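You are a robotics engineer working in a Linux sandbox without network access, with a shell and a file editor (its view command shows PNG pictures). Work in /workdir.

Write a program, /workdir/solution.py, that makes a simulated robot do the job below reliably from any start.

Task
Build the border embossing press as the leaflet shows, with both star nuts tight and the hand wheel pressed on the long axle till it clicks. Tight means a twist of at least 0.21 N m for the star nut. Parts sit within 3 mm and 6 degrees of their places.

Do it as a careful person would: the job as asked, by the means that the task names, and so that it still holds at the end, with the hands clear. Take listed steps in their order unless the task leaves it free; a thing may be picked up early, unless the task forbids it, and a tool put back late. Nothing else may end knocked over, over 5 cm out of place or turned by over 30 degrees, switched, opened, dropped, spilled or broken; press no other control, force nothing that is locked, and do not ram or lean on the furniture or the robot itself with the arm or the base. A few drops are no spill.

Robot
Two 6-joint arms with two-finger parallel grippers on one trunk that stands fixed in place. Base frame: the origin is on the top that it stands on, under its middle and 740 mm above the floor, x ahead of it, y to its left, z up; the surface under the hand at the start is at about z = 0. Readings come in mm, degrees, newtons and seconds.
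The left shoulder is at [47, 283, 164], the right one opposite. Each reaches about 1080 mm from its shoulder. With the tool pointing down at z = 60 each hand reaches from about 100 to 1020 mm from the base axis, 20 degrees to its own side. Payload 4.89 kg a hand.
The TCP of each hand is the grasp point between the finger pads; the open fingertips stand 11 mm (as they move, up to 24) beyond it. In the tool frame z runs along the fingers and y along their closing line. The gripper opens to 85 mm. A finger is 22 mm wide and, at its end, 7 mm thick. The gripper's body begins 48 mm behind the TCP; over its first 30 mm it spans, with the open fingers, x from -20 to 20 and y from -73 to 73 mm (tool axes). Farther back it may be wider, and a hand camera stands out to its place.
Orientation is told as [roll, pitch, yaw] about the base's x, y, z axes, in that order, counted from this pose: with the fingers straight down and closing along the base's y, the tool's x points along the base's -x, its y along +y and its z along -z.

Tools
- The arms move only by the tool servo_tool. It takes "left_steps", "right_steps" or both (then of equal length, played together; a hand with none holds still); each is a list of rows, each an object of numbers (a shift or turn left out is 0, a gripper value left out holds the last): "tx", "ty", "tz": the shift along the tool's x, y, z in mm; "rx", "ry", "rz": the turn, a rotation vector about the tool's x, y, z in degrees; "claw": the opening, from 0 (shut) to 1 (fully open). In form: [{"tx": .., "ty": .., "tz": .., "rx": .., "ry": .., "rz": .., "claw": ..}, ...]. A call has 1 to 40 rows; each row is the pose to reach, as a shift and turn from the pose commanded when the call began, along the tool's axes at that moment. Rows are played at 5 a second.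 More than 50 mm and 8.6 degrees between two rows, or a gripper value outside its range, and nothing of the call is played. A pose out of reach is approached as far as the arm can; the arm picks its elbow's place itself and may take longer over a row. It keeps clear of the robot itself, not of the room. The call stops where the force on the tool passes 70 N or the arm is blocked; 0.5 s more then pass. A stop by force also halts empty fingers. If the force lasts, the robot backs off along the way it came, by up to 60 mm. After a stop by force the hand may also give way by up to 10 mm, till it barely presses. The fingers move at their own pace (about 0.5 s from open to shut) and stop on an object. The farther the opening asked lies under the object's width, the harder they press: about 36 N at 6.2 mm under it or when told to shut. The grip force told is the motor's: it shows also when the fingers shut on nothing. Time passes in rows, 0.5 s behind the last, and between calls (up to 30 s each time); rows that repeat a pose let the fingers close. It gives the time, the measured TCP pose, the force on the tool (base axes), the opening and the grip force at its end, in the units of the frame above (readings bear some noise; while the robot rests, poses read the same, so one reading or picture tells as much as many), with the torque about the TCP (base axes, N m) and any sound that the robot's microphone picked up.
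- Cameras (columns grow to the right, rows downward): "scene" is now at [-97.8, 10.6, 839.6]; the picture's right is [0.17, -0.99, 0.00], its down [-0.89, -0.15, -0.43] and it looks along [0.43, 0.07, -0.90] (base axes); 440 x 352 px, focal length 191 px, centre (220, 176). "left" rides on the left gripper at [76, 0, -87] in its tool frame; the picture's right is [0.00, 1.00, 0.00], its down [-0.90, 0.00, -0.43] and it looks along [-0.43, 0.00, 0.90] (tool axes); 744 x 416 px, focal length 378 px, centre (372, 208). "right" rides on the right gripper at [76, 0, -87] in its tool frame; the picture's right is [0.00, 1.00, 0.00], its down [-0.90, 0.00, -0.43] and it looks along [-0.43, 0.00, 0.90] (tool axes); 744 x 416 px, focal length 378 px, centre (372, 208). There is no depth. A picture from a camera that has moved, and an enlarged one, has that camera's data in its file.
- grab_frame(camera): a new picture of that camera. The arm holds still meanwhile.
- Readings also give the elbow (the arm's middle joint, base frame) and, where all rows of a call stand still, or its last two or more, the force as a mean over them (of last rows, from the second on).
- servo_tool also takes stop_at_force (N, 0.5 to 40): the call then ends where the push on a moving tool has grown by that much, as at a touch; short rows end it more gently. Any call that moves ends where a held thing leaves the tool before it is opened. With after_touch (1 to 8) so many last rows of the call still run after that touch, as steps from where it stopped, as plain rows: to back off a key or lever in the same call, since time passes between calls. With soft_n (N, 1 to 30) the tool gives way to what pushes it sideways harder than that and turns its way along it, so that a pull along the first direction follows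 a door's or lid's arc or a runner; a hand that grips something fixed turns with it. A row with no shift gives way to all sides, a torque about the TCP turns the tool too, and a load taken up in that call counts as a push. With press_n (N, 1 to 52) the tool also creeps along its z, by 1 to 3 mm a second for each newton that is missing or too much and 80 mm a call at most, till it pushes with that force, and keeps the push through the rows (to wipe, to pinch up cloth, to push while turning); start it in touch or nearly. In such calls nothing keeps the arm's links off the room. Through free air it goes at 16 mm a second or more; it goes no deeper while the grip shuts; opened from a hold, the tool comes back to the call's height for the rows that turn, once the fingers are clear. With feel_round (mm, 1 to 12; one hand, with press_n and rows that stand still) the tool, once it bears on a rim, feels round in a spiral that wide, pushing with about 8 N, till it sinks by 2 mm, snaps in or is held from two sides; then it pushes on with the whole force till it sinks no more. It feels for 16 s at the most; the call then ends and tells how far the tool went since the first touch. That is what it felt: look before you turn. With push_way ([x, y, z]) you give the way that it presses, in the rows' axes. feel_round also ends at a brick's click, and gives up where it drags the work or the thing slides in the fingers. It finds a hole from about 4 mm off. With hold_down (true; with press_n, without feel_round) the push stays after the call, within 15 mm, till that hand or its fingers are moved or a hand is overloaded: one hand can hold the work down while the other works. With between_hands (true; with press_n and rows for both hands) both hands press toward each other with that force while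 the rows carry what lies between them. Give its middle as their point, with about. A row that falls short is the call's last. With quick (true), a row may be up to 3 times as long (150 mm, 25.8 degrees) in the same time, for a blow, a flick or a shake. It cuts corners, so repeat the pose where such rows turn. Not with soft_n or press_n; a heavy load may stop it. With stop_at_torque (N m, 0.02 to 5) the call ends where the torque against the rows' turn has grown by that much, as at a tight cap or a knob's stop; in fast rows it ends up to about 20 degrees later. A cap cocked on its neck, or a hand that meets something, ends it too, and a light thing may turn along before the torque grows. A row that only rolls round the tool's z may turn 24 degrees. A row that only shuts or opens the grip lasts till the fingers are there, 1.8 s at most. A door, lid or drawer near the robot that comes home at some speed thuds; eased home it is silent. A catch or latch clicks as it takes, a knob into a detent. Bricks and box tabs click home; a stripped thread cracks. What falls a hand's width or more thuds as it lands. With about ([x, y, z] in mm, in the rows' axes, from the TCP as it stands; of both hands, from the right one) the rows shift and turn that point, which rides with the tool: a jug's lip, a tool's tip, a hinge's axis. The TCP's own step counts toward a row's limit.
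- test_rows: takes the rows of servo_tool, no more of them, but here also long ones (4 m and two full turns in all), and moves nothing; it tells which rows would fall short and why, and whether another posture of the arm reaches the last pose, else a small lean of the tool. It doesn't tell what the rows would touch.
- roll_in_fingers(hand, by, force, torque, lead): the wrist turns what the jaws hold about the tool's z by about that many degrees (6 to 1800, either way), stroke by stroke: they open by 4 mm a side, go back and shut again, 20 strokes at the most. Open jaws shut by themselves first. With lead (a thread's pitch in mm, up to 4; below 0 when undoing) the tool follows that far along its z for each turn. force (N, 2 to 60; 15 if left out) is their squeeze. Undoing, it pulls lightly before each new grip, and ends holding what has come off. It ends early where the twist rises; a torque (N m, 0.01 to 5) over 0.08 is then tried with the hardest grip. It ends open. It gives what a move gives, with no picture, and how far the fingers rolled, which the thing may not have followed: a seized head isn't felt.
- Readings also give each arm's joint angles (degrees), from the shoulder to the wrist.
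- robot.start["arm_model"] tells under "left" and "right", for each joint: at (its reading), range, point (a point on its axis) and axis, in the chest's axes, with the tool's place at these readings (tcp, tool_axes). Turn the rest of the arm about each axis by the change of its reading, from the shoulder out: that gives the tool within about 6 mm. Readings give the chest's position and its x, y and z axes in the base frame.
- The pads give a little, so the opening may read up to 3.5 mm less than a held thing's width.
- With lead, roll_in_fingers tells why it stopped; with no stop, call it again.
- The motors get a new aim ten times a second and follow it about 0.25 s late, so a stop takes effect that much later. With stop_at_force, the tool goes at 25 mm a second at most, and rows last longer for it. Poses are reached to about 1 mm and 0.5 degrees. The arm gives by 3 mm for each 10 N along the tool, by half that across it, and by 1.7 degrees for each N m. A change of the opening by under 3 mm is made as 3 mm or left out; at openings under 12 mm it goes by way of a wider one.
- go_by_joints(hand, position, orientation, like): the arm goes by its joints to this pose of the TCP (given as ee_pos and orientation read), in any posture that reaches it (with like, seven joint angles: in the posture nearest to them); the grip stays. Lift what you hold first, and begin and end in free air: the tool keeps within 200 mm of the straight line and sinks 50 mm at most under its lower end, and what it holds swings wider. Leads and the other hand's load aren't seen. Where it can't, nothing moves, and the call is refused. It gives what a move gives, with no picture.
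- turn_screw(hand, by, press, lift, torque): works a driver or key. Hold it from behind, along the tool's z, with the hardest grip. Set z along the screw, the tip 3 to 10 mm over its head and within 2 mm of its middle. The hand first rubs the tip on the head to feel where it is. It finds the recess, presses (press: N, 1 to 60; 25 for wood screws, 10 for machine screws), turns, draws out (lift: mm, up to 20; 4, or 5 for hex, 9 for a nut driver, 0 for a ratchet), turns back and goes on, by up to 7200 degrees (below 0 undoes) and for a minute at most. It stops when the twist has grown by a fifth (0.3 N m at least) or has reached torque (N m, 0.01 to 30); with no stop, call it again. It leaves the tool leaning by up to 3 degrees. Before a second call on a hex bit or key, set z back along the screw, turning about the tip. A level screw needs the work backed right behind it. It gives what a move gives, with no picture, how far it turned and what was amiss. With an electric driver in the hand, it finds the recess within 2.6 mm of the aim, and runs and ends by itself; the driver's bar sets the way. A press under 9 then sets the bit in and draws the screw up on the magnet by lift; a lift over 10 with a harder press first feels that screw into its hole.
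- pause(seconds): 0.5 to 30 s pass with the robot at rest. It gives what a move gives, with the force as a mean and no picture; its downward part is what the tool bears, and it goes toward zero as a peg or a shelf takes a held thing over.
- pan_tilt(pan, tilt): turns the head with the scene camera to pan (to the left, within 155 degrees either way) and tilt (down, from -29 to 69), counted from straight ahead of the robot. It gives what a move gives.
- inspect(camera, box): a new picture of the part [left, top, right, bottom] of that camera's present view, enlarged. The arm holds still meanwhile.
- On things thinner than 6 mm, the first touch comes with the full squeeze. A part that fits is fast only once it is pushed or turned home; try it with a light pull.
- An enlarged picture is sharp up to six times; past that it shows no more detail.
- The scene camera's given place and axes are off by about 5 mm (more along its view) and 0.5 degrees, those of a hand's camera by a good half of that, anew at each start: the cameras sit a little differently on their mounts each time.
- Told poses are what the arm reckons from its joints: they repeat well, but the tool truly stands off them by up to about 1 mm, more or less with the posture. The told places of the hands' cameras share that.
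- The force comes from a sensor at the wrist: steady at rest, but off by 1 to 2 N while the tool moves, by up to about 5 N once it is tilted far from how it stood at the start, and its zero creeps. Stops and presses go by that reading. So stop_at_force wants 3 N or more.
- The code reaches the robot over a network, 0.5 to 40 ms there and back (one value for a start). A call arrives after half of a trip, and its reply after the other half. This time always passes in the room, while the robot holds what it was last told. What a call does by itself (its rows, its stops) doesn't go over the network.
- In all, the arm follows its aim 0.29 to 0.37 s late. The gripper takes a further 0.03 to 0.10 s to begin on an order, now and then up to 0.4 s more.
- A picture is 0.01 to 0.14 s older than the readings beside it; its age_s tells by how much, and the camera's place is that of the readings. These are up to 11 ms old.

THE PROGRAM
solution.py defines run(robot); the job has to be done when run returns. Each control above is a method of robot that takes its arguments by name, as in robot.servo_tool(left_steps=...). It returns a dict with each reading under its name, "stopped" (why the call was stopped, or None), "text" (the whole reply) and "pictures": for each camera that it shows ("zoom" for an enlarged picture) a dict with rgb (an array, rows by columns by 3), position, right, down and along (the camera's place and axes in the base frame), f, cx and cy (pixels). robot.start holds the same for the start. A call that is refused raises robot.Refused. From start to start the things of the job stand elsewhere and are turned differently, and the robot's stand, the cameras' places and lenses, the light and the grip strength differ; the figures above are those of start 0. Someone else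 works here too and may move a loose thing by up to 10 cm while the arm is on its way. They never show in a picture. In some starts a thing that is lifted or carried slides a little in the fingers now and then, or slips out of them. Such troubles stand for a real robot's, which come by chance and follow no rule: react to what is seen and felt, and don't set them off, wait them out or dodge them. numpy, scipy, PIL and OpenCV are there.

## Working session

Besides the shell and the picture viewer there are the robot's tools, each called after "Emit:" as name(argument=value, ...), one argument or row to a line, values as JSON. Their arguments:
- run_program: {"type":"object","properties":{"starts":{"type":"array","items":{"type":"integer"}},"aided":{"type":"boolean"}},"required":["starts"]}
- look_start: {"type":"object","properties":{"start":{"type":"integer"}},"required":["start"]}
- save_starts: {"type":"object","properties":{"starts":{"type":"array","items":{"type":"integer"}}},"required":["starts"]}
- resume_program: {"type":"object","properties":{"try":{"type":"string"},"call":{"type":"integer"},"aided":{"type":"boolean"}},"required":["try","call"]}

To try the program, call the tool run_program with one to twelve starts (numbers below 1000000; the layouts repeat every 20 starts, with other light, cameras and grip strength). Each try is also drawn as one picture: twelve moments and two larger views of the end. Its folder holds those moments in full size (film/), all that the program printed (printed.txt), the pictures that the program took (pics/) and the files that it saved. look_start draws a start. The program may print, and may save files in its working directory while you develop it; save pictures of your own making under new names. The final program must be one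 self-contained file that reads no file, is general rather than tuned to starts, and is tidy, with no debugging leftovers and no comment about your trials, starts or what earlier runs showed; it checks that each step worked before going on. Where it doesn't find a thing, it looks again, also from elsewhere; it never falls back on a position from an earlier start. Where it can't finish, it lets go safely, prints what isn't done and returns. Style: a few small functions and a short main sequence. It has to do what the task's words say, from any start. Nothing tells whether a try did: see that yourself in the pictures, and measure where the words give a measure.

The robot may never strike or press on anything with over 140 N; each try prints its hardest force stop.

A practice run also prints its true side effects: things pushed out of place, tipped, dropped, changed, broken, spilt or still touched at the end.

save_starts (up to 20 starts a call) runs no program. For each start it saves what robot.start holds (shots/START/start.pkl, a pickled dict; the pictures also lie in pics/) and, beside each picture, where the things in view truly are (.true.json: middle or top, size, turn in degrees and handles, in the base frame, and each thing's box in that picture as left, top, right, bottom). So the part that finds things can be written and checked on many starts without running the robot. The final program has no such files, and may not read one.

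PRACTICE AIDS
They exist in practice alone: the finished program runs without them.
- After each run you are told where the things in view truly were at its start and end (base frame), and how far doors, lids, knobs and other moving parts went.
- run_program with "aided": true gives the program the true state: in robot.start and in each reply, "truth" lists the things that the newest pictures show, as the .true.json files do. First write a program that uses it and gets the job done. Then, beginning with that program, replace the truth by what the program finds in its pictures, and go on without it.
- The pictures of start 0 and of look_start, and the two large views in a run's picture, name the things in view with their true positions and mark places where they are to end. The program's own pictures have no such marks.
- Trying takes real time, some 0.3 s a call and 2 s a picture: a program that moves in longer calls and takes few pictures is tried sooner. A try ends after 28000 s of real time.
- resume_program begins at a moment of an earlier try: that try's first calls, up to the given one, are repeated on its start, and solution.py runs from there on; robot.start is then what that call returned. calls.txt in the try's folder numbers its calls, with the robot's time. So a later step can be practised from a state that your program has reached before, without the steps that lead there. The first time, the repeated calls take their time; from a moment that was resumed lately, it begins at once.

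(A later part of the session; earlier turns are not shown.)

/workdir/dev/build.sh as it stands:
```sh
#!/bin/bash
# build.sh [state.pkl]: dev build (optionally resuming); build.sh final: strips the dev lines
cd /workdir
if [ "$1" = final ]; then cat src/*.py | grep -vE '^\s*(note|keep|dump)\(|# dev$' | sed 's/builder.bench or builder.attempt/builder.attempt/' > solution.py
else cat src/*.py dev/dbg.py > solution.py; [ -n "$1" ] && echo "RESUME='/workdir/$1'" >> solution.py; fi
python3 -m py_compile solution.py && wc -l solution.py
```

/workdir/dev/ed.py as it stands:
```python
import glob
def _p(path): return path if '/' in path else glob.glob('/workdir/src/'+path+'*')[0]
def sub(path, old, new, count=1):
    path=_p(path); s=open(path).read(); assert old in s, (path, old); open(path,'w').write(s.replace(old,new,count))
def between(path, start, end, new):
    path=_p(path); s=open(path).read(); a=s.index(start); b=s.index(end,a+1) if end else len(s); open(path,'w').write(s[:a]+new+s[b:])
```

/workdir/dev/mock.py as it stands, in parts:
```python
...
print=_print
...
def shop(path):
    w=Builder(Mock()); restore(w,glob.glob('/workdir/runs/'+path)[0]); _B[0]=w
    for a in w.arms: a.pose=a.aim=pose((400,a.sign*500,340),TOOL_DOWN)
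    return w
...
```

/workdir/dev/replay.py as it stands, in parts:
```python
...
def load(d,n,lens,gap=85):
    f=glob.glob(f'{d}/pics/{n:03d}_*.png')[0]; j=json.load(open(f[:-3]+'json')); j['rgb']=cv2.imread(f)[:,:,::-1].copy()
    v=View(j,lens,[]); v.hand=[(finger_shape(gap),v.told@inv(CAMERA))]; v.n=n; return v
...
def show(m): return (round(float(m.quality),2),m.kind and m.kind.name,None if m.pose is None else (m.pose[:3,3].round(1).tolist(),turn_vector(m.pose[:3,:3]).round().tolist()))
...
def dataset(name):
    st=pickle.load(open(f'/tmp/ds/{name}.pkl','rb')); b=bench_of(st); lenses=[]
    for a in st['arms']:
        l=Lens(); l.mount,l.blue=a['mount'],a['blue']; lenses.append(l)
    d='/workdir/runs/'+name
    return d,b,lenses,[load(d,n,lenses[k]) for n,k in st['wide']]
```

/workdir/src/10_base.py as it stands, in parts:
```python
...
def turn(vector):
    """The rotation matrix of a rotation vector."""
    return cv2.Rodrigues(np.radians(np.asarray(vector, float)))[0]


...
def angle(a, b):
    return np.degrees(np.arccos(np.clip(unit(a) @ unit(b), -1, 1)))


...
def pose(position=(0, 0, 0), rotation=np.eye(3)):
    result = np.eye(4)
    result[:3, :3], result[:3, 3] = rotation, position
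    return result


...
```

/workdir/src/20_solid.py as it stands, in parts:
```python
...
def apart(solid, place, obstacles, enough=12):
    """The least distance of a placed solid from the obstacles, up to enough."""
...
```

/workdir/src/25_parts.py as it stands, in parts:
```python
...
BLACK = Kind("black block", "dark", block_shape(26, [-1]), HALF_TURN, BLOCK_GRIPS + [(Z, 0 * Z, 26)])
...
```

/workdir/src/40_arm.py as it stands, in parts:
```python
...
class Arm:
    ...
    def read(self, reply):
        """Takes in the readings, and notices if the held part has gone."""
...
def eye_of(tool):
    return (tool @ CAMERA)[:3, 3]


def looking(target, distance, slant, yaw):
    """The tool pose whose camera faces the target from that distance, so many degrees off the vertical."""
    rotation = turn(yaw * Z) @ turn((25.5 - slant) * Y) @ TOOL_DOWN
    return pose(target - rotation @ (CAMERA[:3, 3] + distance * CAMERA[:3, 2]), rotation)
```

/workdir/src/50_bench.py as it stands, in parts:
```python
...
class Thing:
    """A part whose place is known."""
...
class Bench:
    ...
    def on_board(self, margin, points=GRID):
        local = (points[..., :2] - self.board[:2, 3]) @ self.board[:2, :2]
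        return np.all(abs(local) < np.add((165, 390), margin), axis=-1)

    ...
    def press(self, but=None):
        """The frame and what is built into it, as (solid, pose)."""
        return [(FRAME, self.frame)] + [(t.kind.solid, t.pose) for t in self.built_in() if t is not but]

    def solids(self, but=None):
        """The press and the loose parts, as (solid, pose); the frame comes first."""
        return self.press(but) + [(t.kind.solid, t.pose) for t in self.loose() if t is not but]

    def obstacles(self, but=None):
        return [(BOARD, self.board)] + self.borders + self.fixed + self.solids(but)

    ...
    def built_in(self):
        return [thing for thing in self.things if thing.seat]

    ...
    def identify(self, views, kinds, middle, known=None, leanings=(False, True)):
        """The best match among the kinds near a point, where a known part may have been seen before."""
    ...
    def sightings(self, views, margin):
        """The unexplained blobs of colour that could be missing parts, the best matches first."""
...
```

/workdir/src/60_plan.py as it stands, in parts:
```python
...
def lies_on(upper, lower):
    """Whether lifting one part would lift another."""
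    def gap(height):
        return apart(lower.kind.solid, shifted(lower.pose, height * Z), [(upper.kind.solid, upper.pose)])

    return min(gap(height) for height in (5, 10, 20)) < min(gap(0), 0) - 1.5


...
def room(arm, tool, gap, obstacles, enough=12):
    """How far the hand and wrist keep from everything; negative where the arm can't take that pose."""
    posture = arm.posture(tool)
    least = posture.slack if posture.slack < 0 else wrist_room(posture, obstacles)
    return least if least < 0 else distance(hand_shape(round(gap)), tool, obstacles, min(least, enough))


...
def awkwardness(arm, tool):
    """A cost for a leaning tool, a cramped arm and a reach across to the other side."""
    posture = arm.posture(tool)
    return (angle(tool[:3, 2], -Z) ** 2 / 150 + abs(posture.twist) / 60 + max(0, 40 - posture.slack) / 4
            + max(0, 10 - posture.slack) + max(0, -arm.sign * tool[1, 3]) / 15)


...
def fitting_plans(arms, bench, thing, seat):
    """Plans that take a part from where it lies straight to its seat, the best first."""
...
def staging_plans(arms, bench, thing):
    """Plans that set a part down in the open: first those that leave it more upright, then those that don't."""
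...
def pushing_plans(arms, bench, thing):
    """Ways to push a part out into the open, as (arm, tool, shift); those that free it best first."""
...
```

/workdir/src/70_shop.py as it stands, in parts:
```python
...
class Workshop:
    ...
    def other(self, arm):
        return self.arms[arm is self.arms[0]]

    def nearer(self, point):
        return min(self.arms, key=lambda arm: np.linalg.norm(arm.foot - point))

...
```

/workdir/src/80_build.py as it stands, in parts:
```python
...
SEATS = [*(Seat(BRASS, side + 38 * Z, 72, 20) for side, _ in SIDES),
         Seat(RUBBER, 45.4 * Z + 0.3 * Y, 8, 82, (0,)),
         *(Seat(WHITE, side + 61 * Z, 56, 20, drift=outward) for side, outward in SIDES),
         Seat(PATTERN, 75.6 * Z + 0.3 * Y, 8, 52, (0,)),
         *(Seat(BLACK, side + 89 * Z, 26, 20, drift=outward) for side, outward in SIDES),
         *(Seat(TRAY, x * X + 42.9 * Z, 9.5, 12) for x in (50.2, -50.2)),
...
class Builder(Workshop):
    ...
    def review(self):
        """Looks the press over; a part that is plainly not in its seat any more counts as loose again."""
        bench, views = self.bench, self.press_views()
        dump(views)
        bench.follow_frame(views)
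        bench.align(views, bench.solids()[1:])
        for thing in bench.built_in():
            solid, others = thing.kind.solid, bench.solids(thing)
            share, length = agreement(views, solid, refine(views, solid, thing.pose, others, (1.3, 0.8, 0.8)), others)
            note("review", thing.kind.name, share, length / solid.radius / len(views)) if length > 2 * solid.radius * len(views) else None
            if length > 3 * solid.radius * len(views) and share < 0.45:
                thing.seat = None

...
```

View /tmp/c.png

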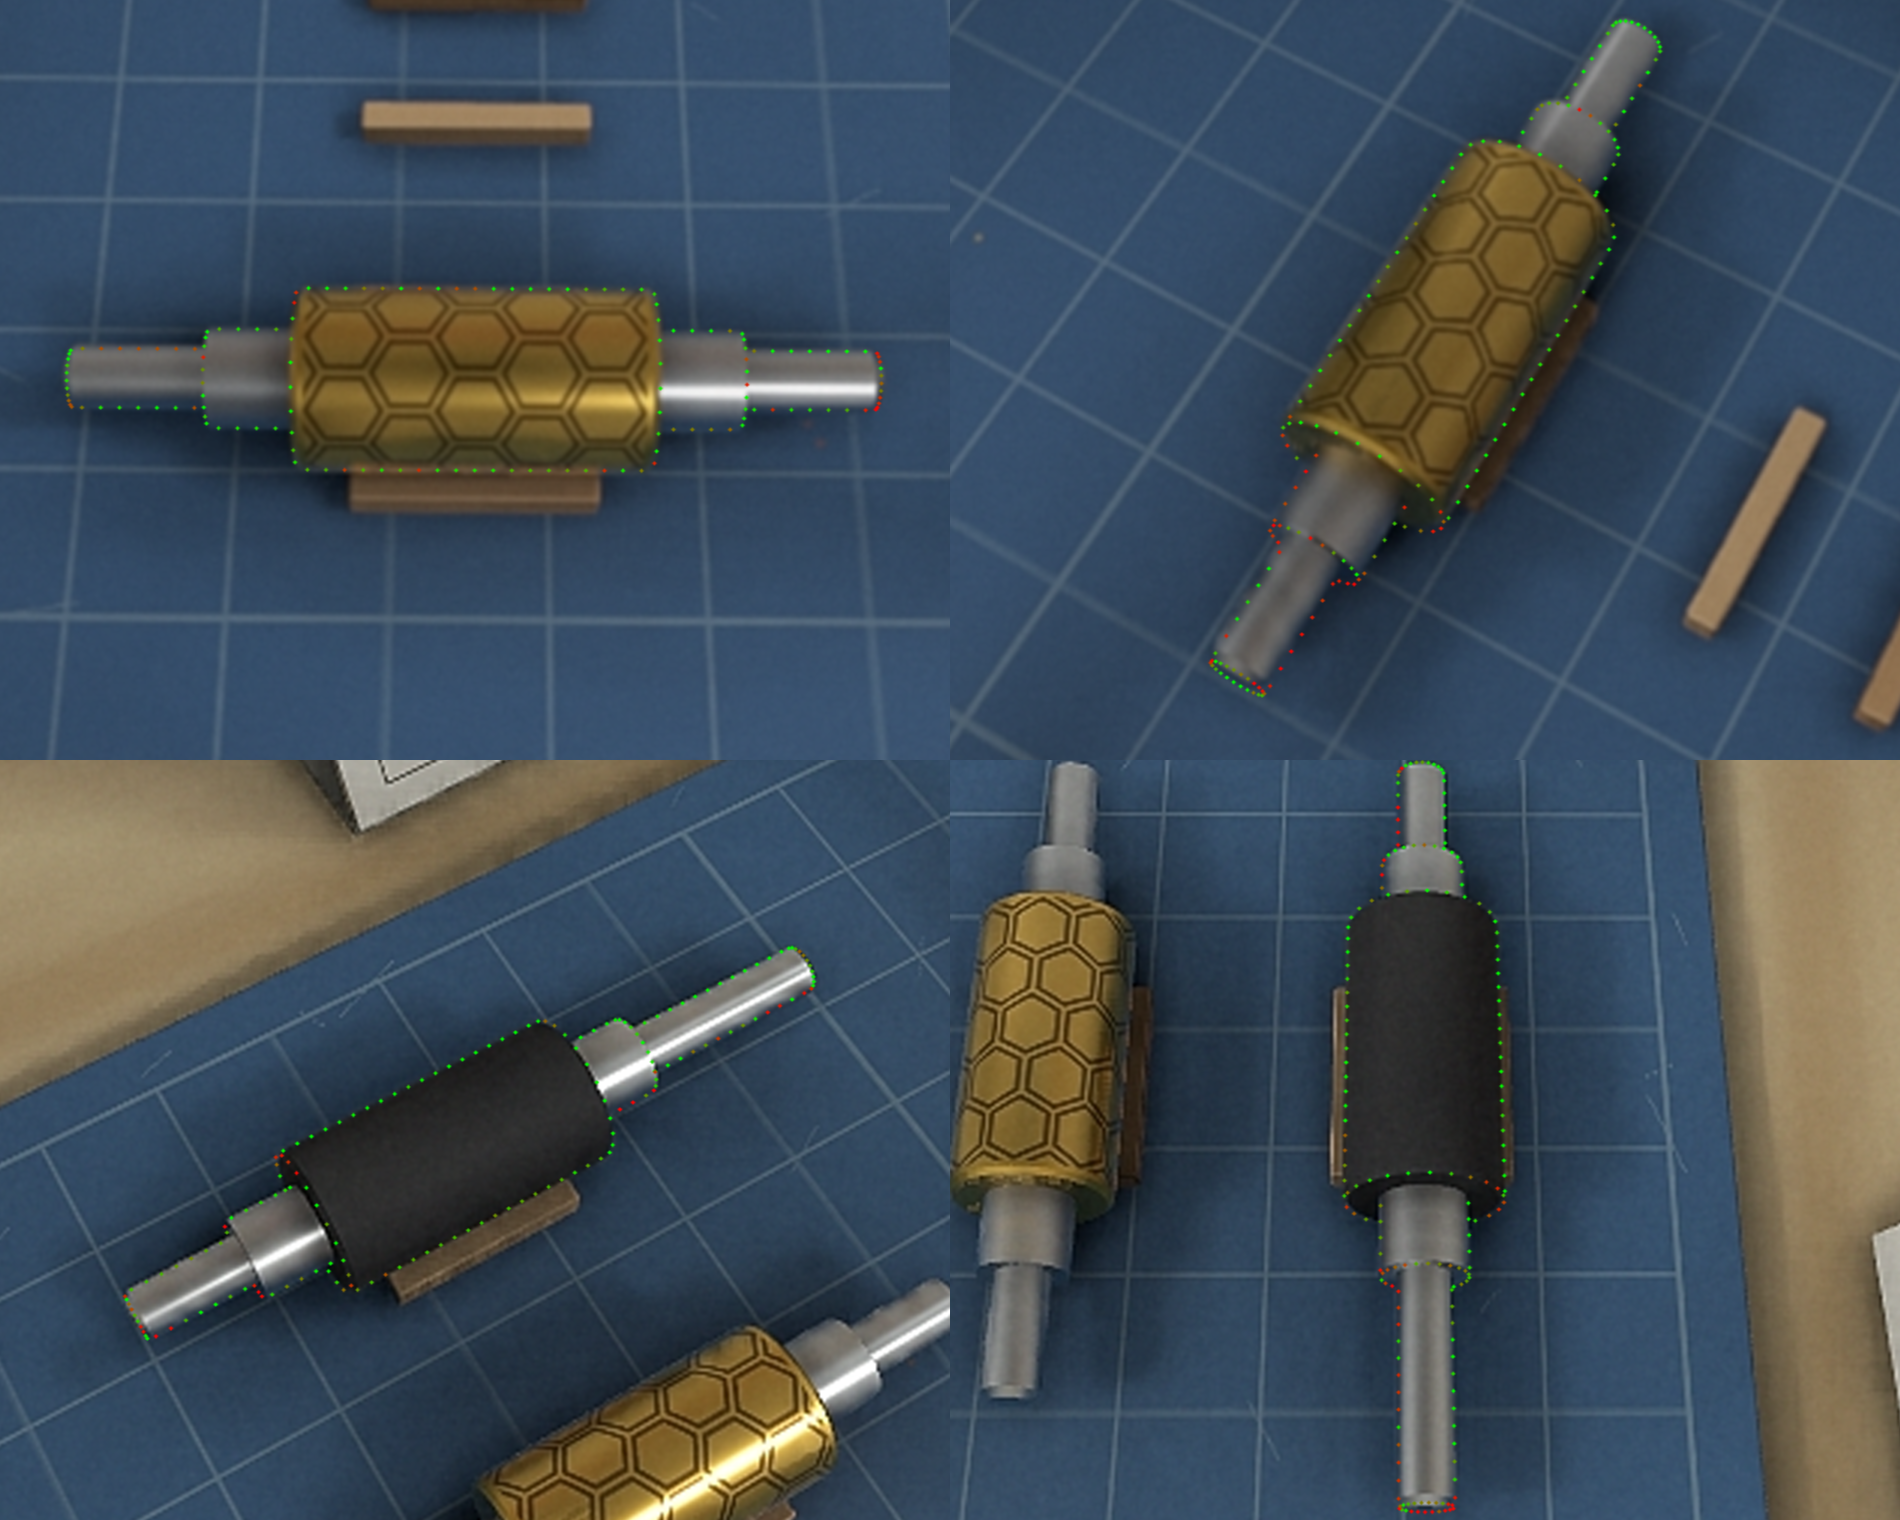

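```bash
cd /workdir && sed -n '/def review/,/def open_seats/p' src/80*; cat > /tmp/e.py <<'E'
exec(open('/workdir/dev/ed.py').read())
sub('80','''        for thing in bench.built_in():
            solid, others = thing.kind.solid, bench.solids(thing)
''','''        for thing in sorted(bench.built_in(), key=lambda thing: -thing.pose[2, 3]):
            if any(lies_on(other, thing) for other in bench.built_in() if other is not thing):
                continue
            solid, others = thing.kind.solid, bench.solids(thing)
''')
sub('80','''"""Looks the press over; a part that is plainly not in its seat any more counts as loose again."""''','''"""Looks the press over from the top down; a part that is plainly out of its seat counts as loose again."""''')
E
python /tmp/e.py; cat > /tmp/t15.py <<'E'
exec(open('/workdir/dev/mock.py').read())
import time
w=shop('044_start130/state_14.pkl'); b=w.bench; t0=time.time()
for t in sorted(b.built_in(),key=lambda t:-t.pose[2,3]): print(t.kind.name,[o.kind.name for o in b.built_in() if o is not t and lies_on(o,t)])
print(time.time()-t0)
w=shop(sys.argv[1]); b=w.bench; b.things=[]; print(b.frame[:3,3])
def count(middle,mores):
    eyes=[]
    for arm in (w.nearer(middle),w.other(w.nearer(middle))):
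        obs=w.obstacles(arm)
        looks=[(abs(s-30)/5+m/4,looking(middle,290+m,s,y)) for m in mores for s in (25,40,10) for y in range(-150,181,30)]
        for _,tool in sorted(looks,key=lambda l:l[0]+awkwardness(arm,l[1])):
            if all(angle(eye_of(tool)-middle,e-middle)>38 for e in eyes) and room(arm,tool,85,obs,25)>=25:
                eyes.append(eye_of(tool))
                if len(eyes)==2: return 2
    return len(eyes)
ys=np.arange(b.frame[1,3]+560,b.frame[1,3]-700,-60)
print('   ',*[f'{int(y):4}' for y in ys])
for x in range(640,60,-60): print(f'{x:3}',*[f'  {count(np.array([x,y,13.]),(0,))}{count(np.array([x,y,13.]),(0,120))}' for y in ys],flush=True)
E
export OMP_NUM_THREADS=1; python /tmp/t15.py 044_start134/state_1.pkl > /tmp/o1 & python /tmp/t15.py 044_start133/state_1.pkl | tail -12; wait; cat /tmp/o1
```

```text
    def review(self):
        """Looks the press over; a part that is plainly not in its seat any more counts as loose again."""
        bench, views = self.bench, self.press_views()
        dump(views)
        bench.follow_frame(views)
        bench.align(views, bench.solids()[1:])
        for thing in bench.built_in():
            solid, others = thing.kind.solid, bench.solids(thing)
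            share, length = agreement(views, solid, refine(views, solid, thing.pose, others, (1.3, 0.8, 0.8)), others)
            note("review", thing.kind.name, share, length / solid.radius / len(views)) if length > 2 * solid.radius * len(views) else None
            if length > 3 * solid.radius * len(views) and share < 0.45:
                thing.seat = None

    def open_seats(self):
[404.9 -99.6   9.1]
     460  400  340  280  220  160  100   40  -19  -79 -139 -199 -259 -319 -379 -439 -499 -559 -619 -679 -739
640   11   22   22   22   22   22   12   12   12   11   11   11   12   22   22   22   22   22   22   22   11
580   22   22   22   22   22   22   22   22   22   22   22   12   12   22   22   22   22   22   22   22   22
520   22   22   22   22   22   22   22   22   22   22   22   22   22   22   22   22   22   22   22   22   22
460   22   22   22   22   22   22   22   22   22   22   22   22   22   22   22   22   22   22   22   22   22
400   22   22   22   22   22   22   22   22   22   22   22   22   22   22   22   22   22   22   22   22   22
340   22   22   22   22   22   22   22   22   22   22   22   22   22   22   22   22   22   22   22   22   22
280   22   22   22   22   22   22   22   22   22   22   22   22   22   22   22   22   22   22   22   22   22
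220   22   22   22   22   22   22   22   22   22   22   22   22   22   22   22   22   22   22   22   22   22
160   12   12   12   22   22   22   22   22   22   22   22   22   22   22   12   22   12   22   22   22   22
100   02   02   12   12   22   22   22   22   22   22   22   22   22   12   02   02   12   12   22   22   22
star nut []
star nut []
top plate ['star nut', 'star nut']
black block ['top plate', 'star nut']
black block ['top plate', 'star nut']
pattern roller ['top plate', 'black block', 'black block']
white block ['pattern roller']
white block ['pattern roller']
hand wheel ['rubber roller']
rubber roller ['white block', 'hand wheel', 'white block', 'pattern roller']
feed tray []
feed tray []
brass block ['rubber roller']
brass block ['rubber roller']
0.25323939323425293
[405.3 100.5   9.5]
     660  600  540  480  420  360  300  240  180  120   60    0  -59 -119 -179 -239 -299 -359 -419 -479 -539
640   22   22   22   22   22   22   22   12   11   11   11   12   12   12   22   22   22   22   22   11   22
580   22   22   22   22   22   22   22   12   12   22   22   22   22   22   22   22   22   22   22   22   11
520   22   22   22   22   22   22   22   22   22   22   22   22   22   22   22   22   22   22   22   22   22
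460   22   22   22   22   22   22   22   22   22   22   22   22   22   22   22   22   22   22   22   22   22
400   22   22   22   22   22   22   22   22   22   22   22   22   22   22   22   22   22   22   22   22   22
340   22   22   22   22   22   22   22   22   22   22   22   22   22   22   22   22   22   22   22   22   22
280   22   22   22   22   22   22   22   22   22   22   22   22   22   22   22   22   22   22   12   22   22
220   22   22   22   22   22   22   22   22   22   22   22   22   22   22   22   22   22   22   22   22   12
160   22   22   12   12   12   12   22   22   22   22   22   22   22   22   22   22   22   12   12   12   12
100   22   22   12   02   02   02   12   22   22   22   22   22   22   22   22   22   12   02   02   02   12
```

```bash
cd /workdir && cat > /tmp/e.py <<'E'
exec(open('/workdir/dev/ed.py').read())
sub('80','''for other in bench.built_in() if other is not thing):
                continue''','''for other in bench.built_in() if (other.pose - thing.pose)[2, 3] > 3):
                continue''')
E
python /tmp/e.py; cat > /tmp/t16.py <<'E'
exec(open('/workdir/dev/mock.py').read())
import time
w=shop(sys.argv[1]); b=w.bench; b.things=[]; print(b.frame[:3,3]); rng=np.random.default_rng(0)
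def note(*a): pass
seat=SEATS[int(sys.argv[2])]; kind=seat.kind
def can(x,y):
    z=(9 if b.on_board(0,np.array([x,y,0.])) else 0)-kind.solid.bounds[0][2]
    t=Thing(kind,pose((x,y,z),turn(rng.uniform(0,360)*Z))); b.things=[t]
    if apart(kind.solid,t.pose,b.fixed+b.press())<1: return '.'
    if next(fitting_plans(w.arms,b,t,seat),None): return 'F'
    if next(staging_plans(w.arms,b,t),None): return 's'
    if next(pushing_plans(w.arms,b,t),None): return 'p'
    return 'X'
ys=np.arange(b.frame[1,3]+540,b.frame[1,3]-560,-45)
print('   ',*[f'{int(y):4}' for y in ys])
for x in (660,620,590,560,240,200,170,140,110,80): print(f'{x:3}',*[f'{can(x,y):>4}' for y in ys],flush=True)
E
export OMP_NUM_THREADS=1; timeout 560 python /tmp/t16.py 044_start134/state_1.pkl 7 > /tmp/o1 & timeout 560 python /tmp/t16.py 044_start133/state_1.pkl 7; wait; cat /tmp/o1
```

```text
[404.9 -99.6   9.1]
     440  395  350  305  260  215  170  125   80   35   -9  -54  -99 -144 -189 -234 -279 -324 -369 -414 -459 -504 -549 -594 -639
660    F    F    F    F    F    F    F    F    .    .    .    .    .    .    .    .    .    .    F    F    F    F    F    F    F
620    F    F    F    F    F    F    F    s    .    .    .    .    .    .    .    .    .    .    F    F    F    F    F    F    F
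590    F    F    F    F    F    F    F    F    .    .    .    .    .    .    .    .    .    .    F    F    F    F    F    F    F
560    F    F    F    F    F    F    F    F    s    .    s    F    F    F    s    F    F    F    F    F    F    F    F    F    F
240    F    s    F    F    F    F    F    F    F    F    F    F    F    F    F    F    F    F    s    F    F    F    F    F    F
200    s    F    s    s    F    F    F    F    F    F    F    F    F    F    F    F    F    s    F    s    F    F    F    F    F
170    F    s    s    s    F    F    F    F    F    F    F    F    F    F    F    F    F    s    s    F    s    F    F    F    F
140    .    .    s    s    F    F    F    F    F    F    F    F    F    F    F    F    s    s    .    .    .    s    F    F    F
110    .    .    .    F    s    F    F    F    F    F    F    F    F    F    F    F    s    s    .    .    .    s    s    s    F
 80    .    .    .    s    F    F    F    F    F    F    F    F    F    F    F    F    s    .    .    .    .    .    s    s    F
[405.3 100.5   9.5]
     640  595  550  505  460  415  370  325  280  235  190  145  100   55   10  -34  -79 -124 -169 -214 -259 -304 -349 -394 -439
660    F    F    F    F    F    F    F    .    .    .    .    .    .    .    .    .    .    .    F    F    F    F    F    F    F
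620    F    F    F    F    F    F    F    .    .    .    .    .    .    .    .    .    .    .    F    F    F    F    F    F    F
590    F    F    F    F    F    F    F    .    .    .    .    .    .    .    .    .    .    .    F    F    F    F    F    F    F
560    F    F    F    F    F    F    F    F    F    F    s    F    F    F    F    F    F    F    F    F    F    F    F    F    F
240    F    F    F    F    s    F    F    F    F    F    F    F    F    F    F    F    F    F    F    F    F    F    F    F    s
200    F    F    F    F    s    s    s    F    F    F    F    F    F    F    F    F    F    F    F    F    F    F    s    s    s
170    F    F    F    F    s    s    F    s    F    F    F    F    F    F    F    F    F    F    F    F    F    s    s    s    X
140    F    F    s    s    .    .    .    s    F    F    F    F    F    F    F    F    F    F    F    F    F    s    s    .    .
110    F    F    F    s    .    .    .    s    s    F    F    F    F    F    F    F    F    F    F    F    s    F    .    .    .
 80    F    s    F    .    .    .    .    s    F    F    F    F    F    F    F    F    F    F    F    F    s    F    .    .    .
```

```bash
cd /workdir && cat > /tmp/t17.py <<'E'
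exec(open('/workdir/dev/replay.py').read())
for name in sys.argv[1:]:
    d,b,L,wide=dataset(name); b.things=[]
    print(name)
    for x in b.sightings(wide,120):
        if x.match.quality>0.5: print('  ',x.middle.round(),show(x.match)[:2])
d,b,L,wide=dataset('046_start154'); b.things=[]; t=Thing(BLACK,pose((224.9,-440,13.1),turn(15*Z)))
print(show(b.identify([load(d,388,L[1])],[BLACK],t.pose[:3,3],t)))
E
export OMP_NUM_THREADS=1; python /tmp/t17.py 046_start153 044_start134 > /tmp/o1 & python /tmp/t17.py 046_start152; wait; cat /tmp/o1; dev/build.sh
```

```text
046_start152
   [339. 185.  18.] (0.84, 'brass block')
   [ 490. -174.   22.] (0.84, 'top plate')
   [331. 394.  26.] (0.83, 'white block')
   [ 363. -327.   18.] (0.78, 'star nut')
   [262. 281.  23.] (0.78, 'black block')
   [411. 429.  36.] (0.77, 'feed tray')
   [ 285. -204.   22.] (0.77, 'black block')
   [ 301. -294.   32.] (0.77, 'hand wheel')
   [ 373. -153.   18.] (0.74, 'star nut')
   [ 247. -122.   24.] (0.71, 'white block')
   [ 554. -284.   16.] (0.69, 'brass block')
   [490. 265.  24.] (0.67, 'rubber roller')
   [ 460. -338.   34.] (0.65, 'feed tray')
   [420. 266.  22.] (0.65, 'pattern roller')
(0.92, 'black block', ([223.8, -440.4, 10.9], [0.0, -0.0, 14.0]))
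046_start153
   [411. 223.  18.] (0.82, 'brass block')
   [536. 246.  35.] (0.79, 'feed tray')
   [ 489. -325.   23.] (0.77, 'top plate')
   [287.  19.  25.] (0.76, 'white block')
   [ 231. -255.   24.] (0.74, 'white block')
   [490. 114.  23.] (0.73, 'rubber roller')
   [ 299. -444.   32.] (0.7, 'hand wheel')
   [ 545. -266.   16.] (0.66, 'star nut')
   [ 526. -462.   17.] (0.66, 'star nut')
   [249. 128.  23.] (0.65, 'black block')
   [420. 114.  22.] (0.65, 'pattern roller')
   [ 403. -336.   18.] (0.62, 'brass block')
   [ 374. -537.   24.] (0.6, 'feed tray')
   [ 163. -538.   12.] (0.6, 'black block')
044_start134
   [ 449. -286.   34.] (0.83, 'feed tray')
   [350. -30.  19.] (0.79, 'brass block')
   [ 563. -152.   15.] (0.78, 'brass block')
   [ 361. -186.   18.] (0.78, 'star nut')
   [ 490. -124.   25.] (0.77, 'top plate')
   [418. -56.  19.] (0.76, 'star nut')
   [ 301. -243.   33.] (0.75, 'hand wheel')
   [ 220. -344.   13.] (0.74, 'black block')
   [254. -46.  25.] (0.72, 'white block')
   [317. 406.  24.] (0.72, 'black block')
   [201. 260.  18.] (0.71, 'white block')
   [537. 548.  22.] (0.7, 'feed tray')
   [491. 316.  23.] (0.61, 'rubber roller')
   [420. 315.  24.] (0.58, 'pattern roller')
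(0.92, 'black block', ([223.8, -440.4, 10.9], [0.0, -0.0, 14.0]))
2198 solution.py
```

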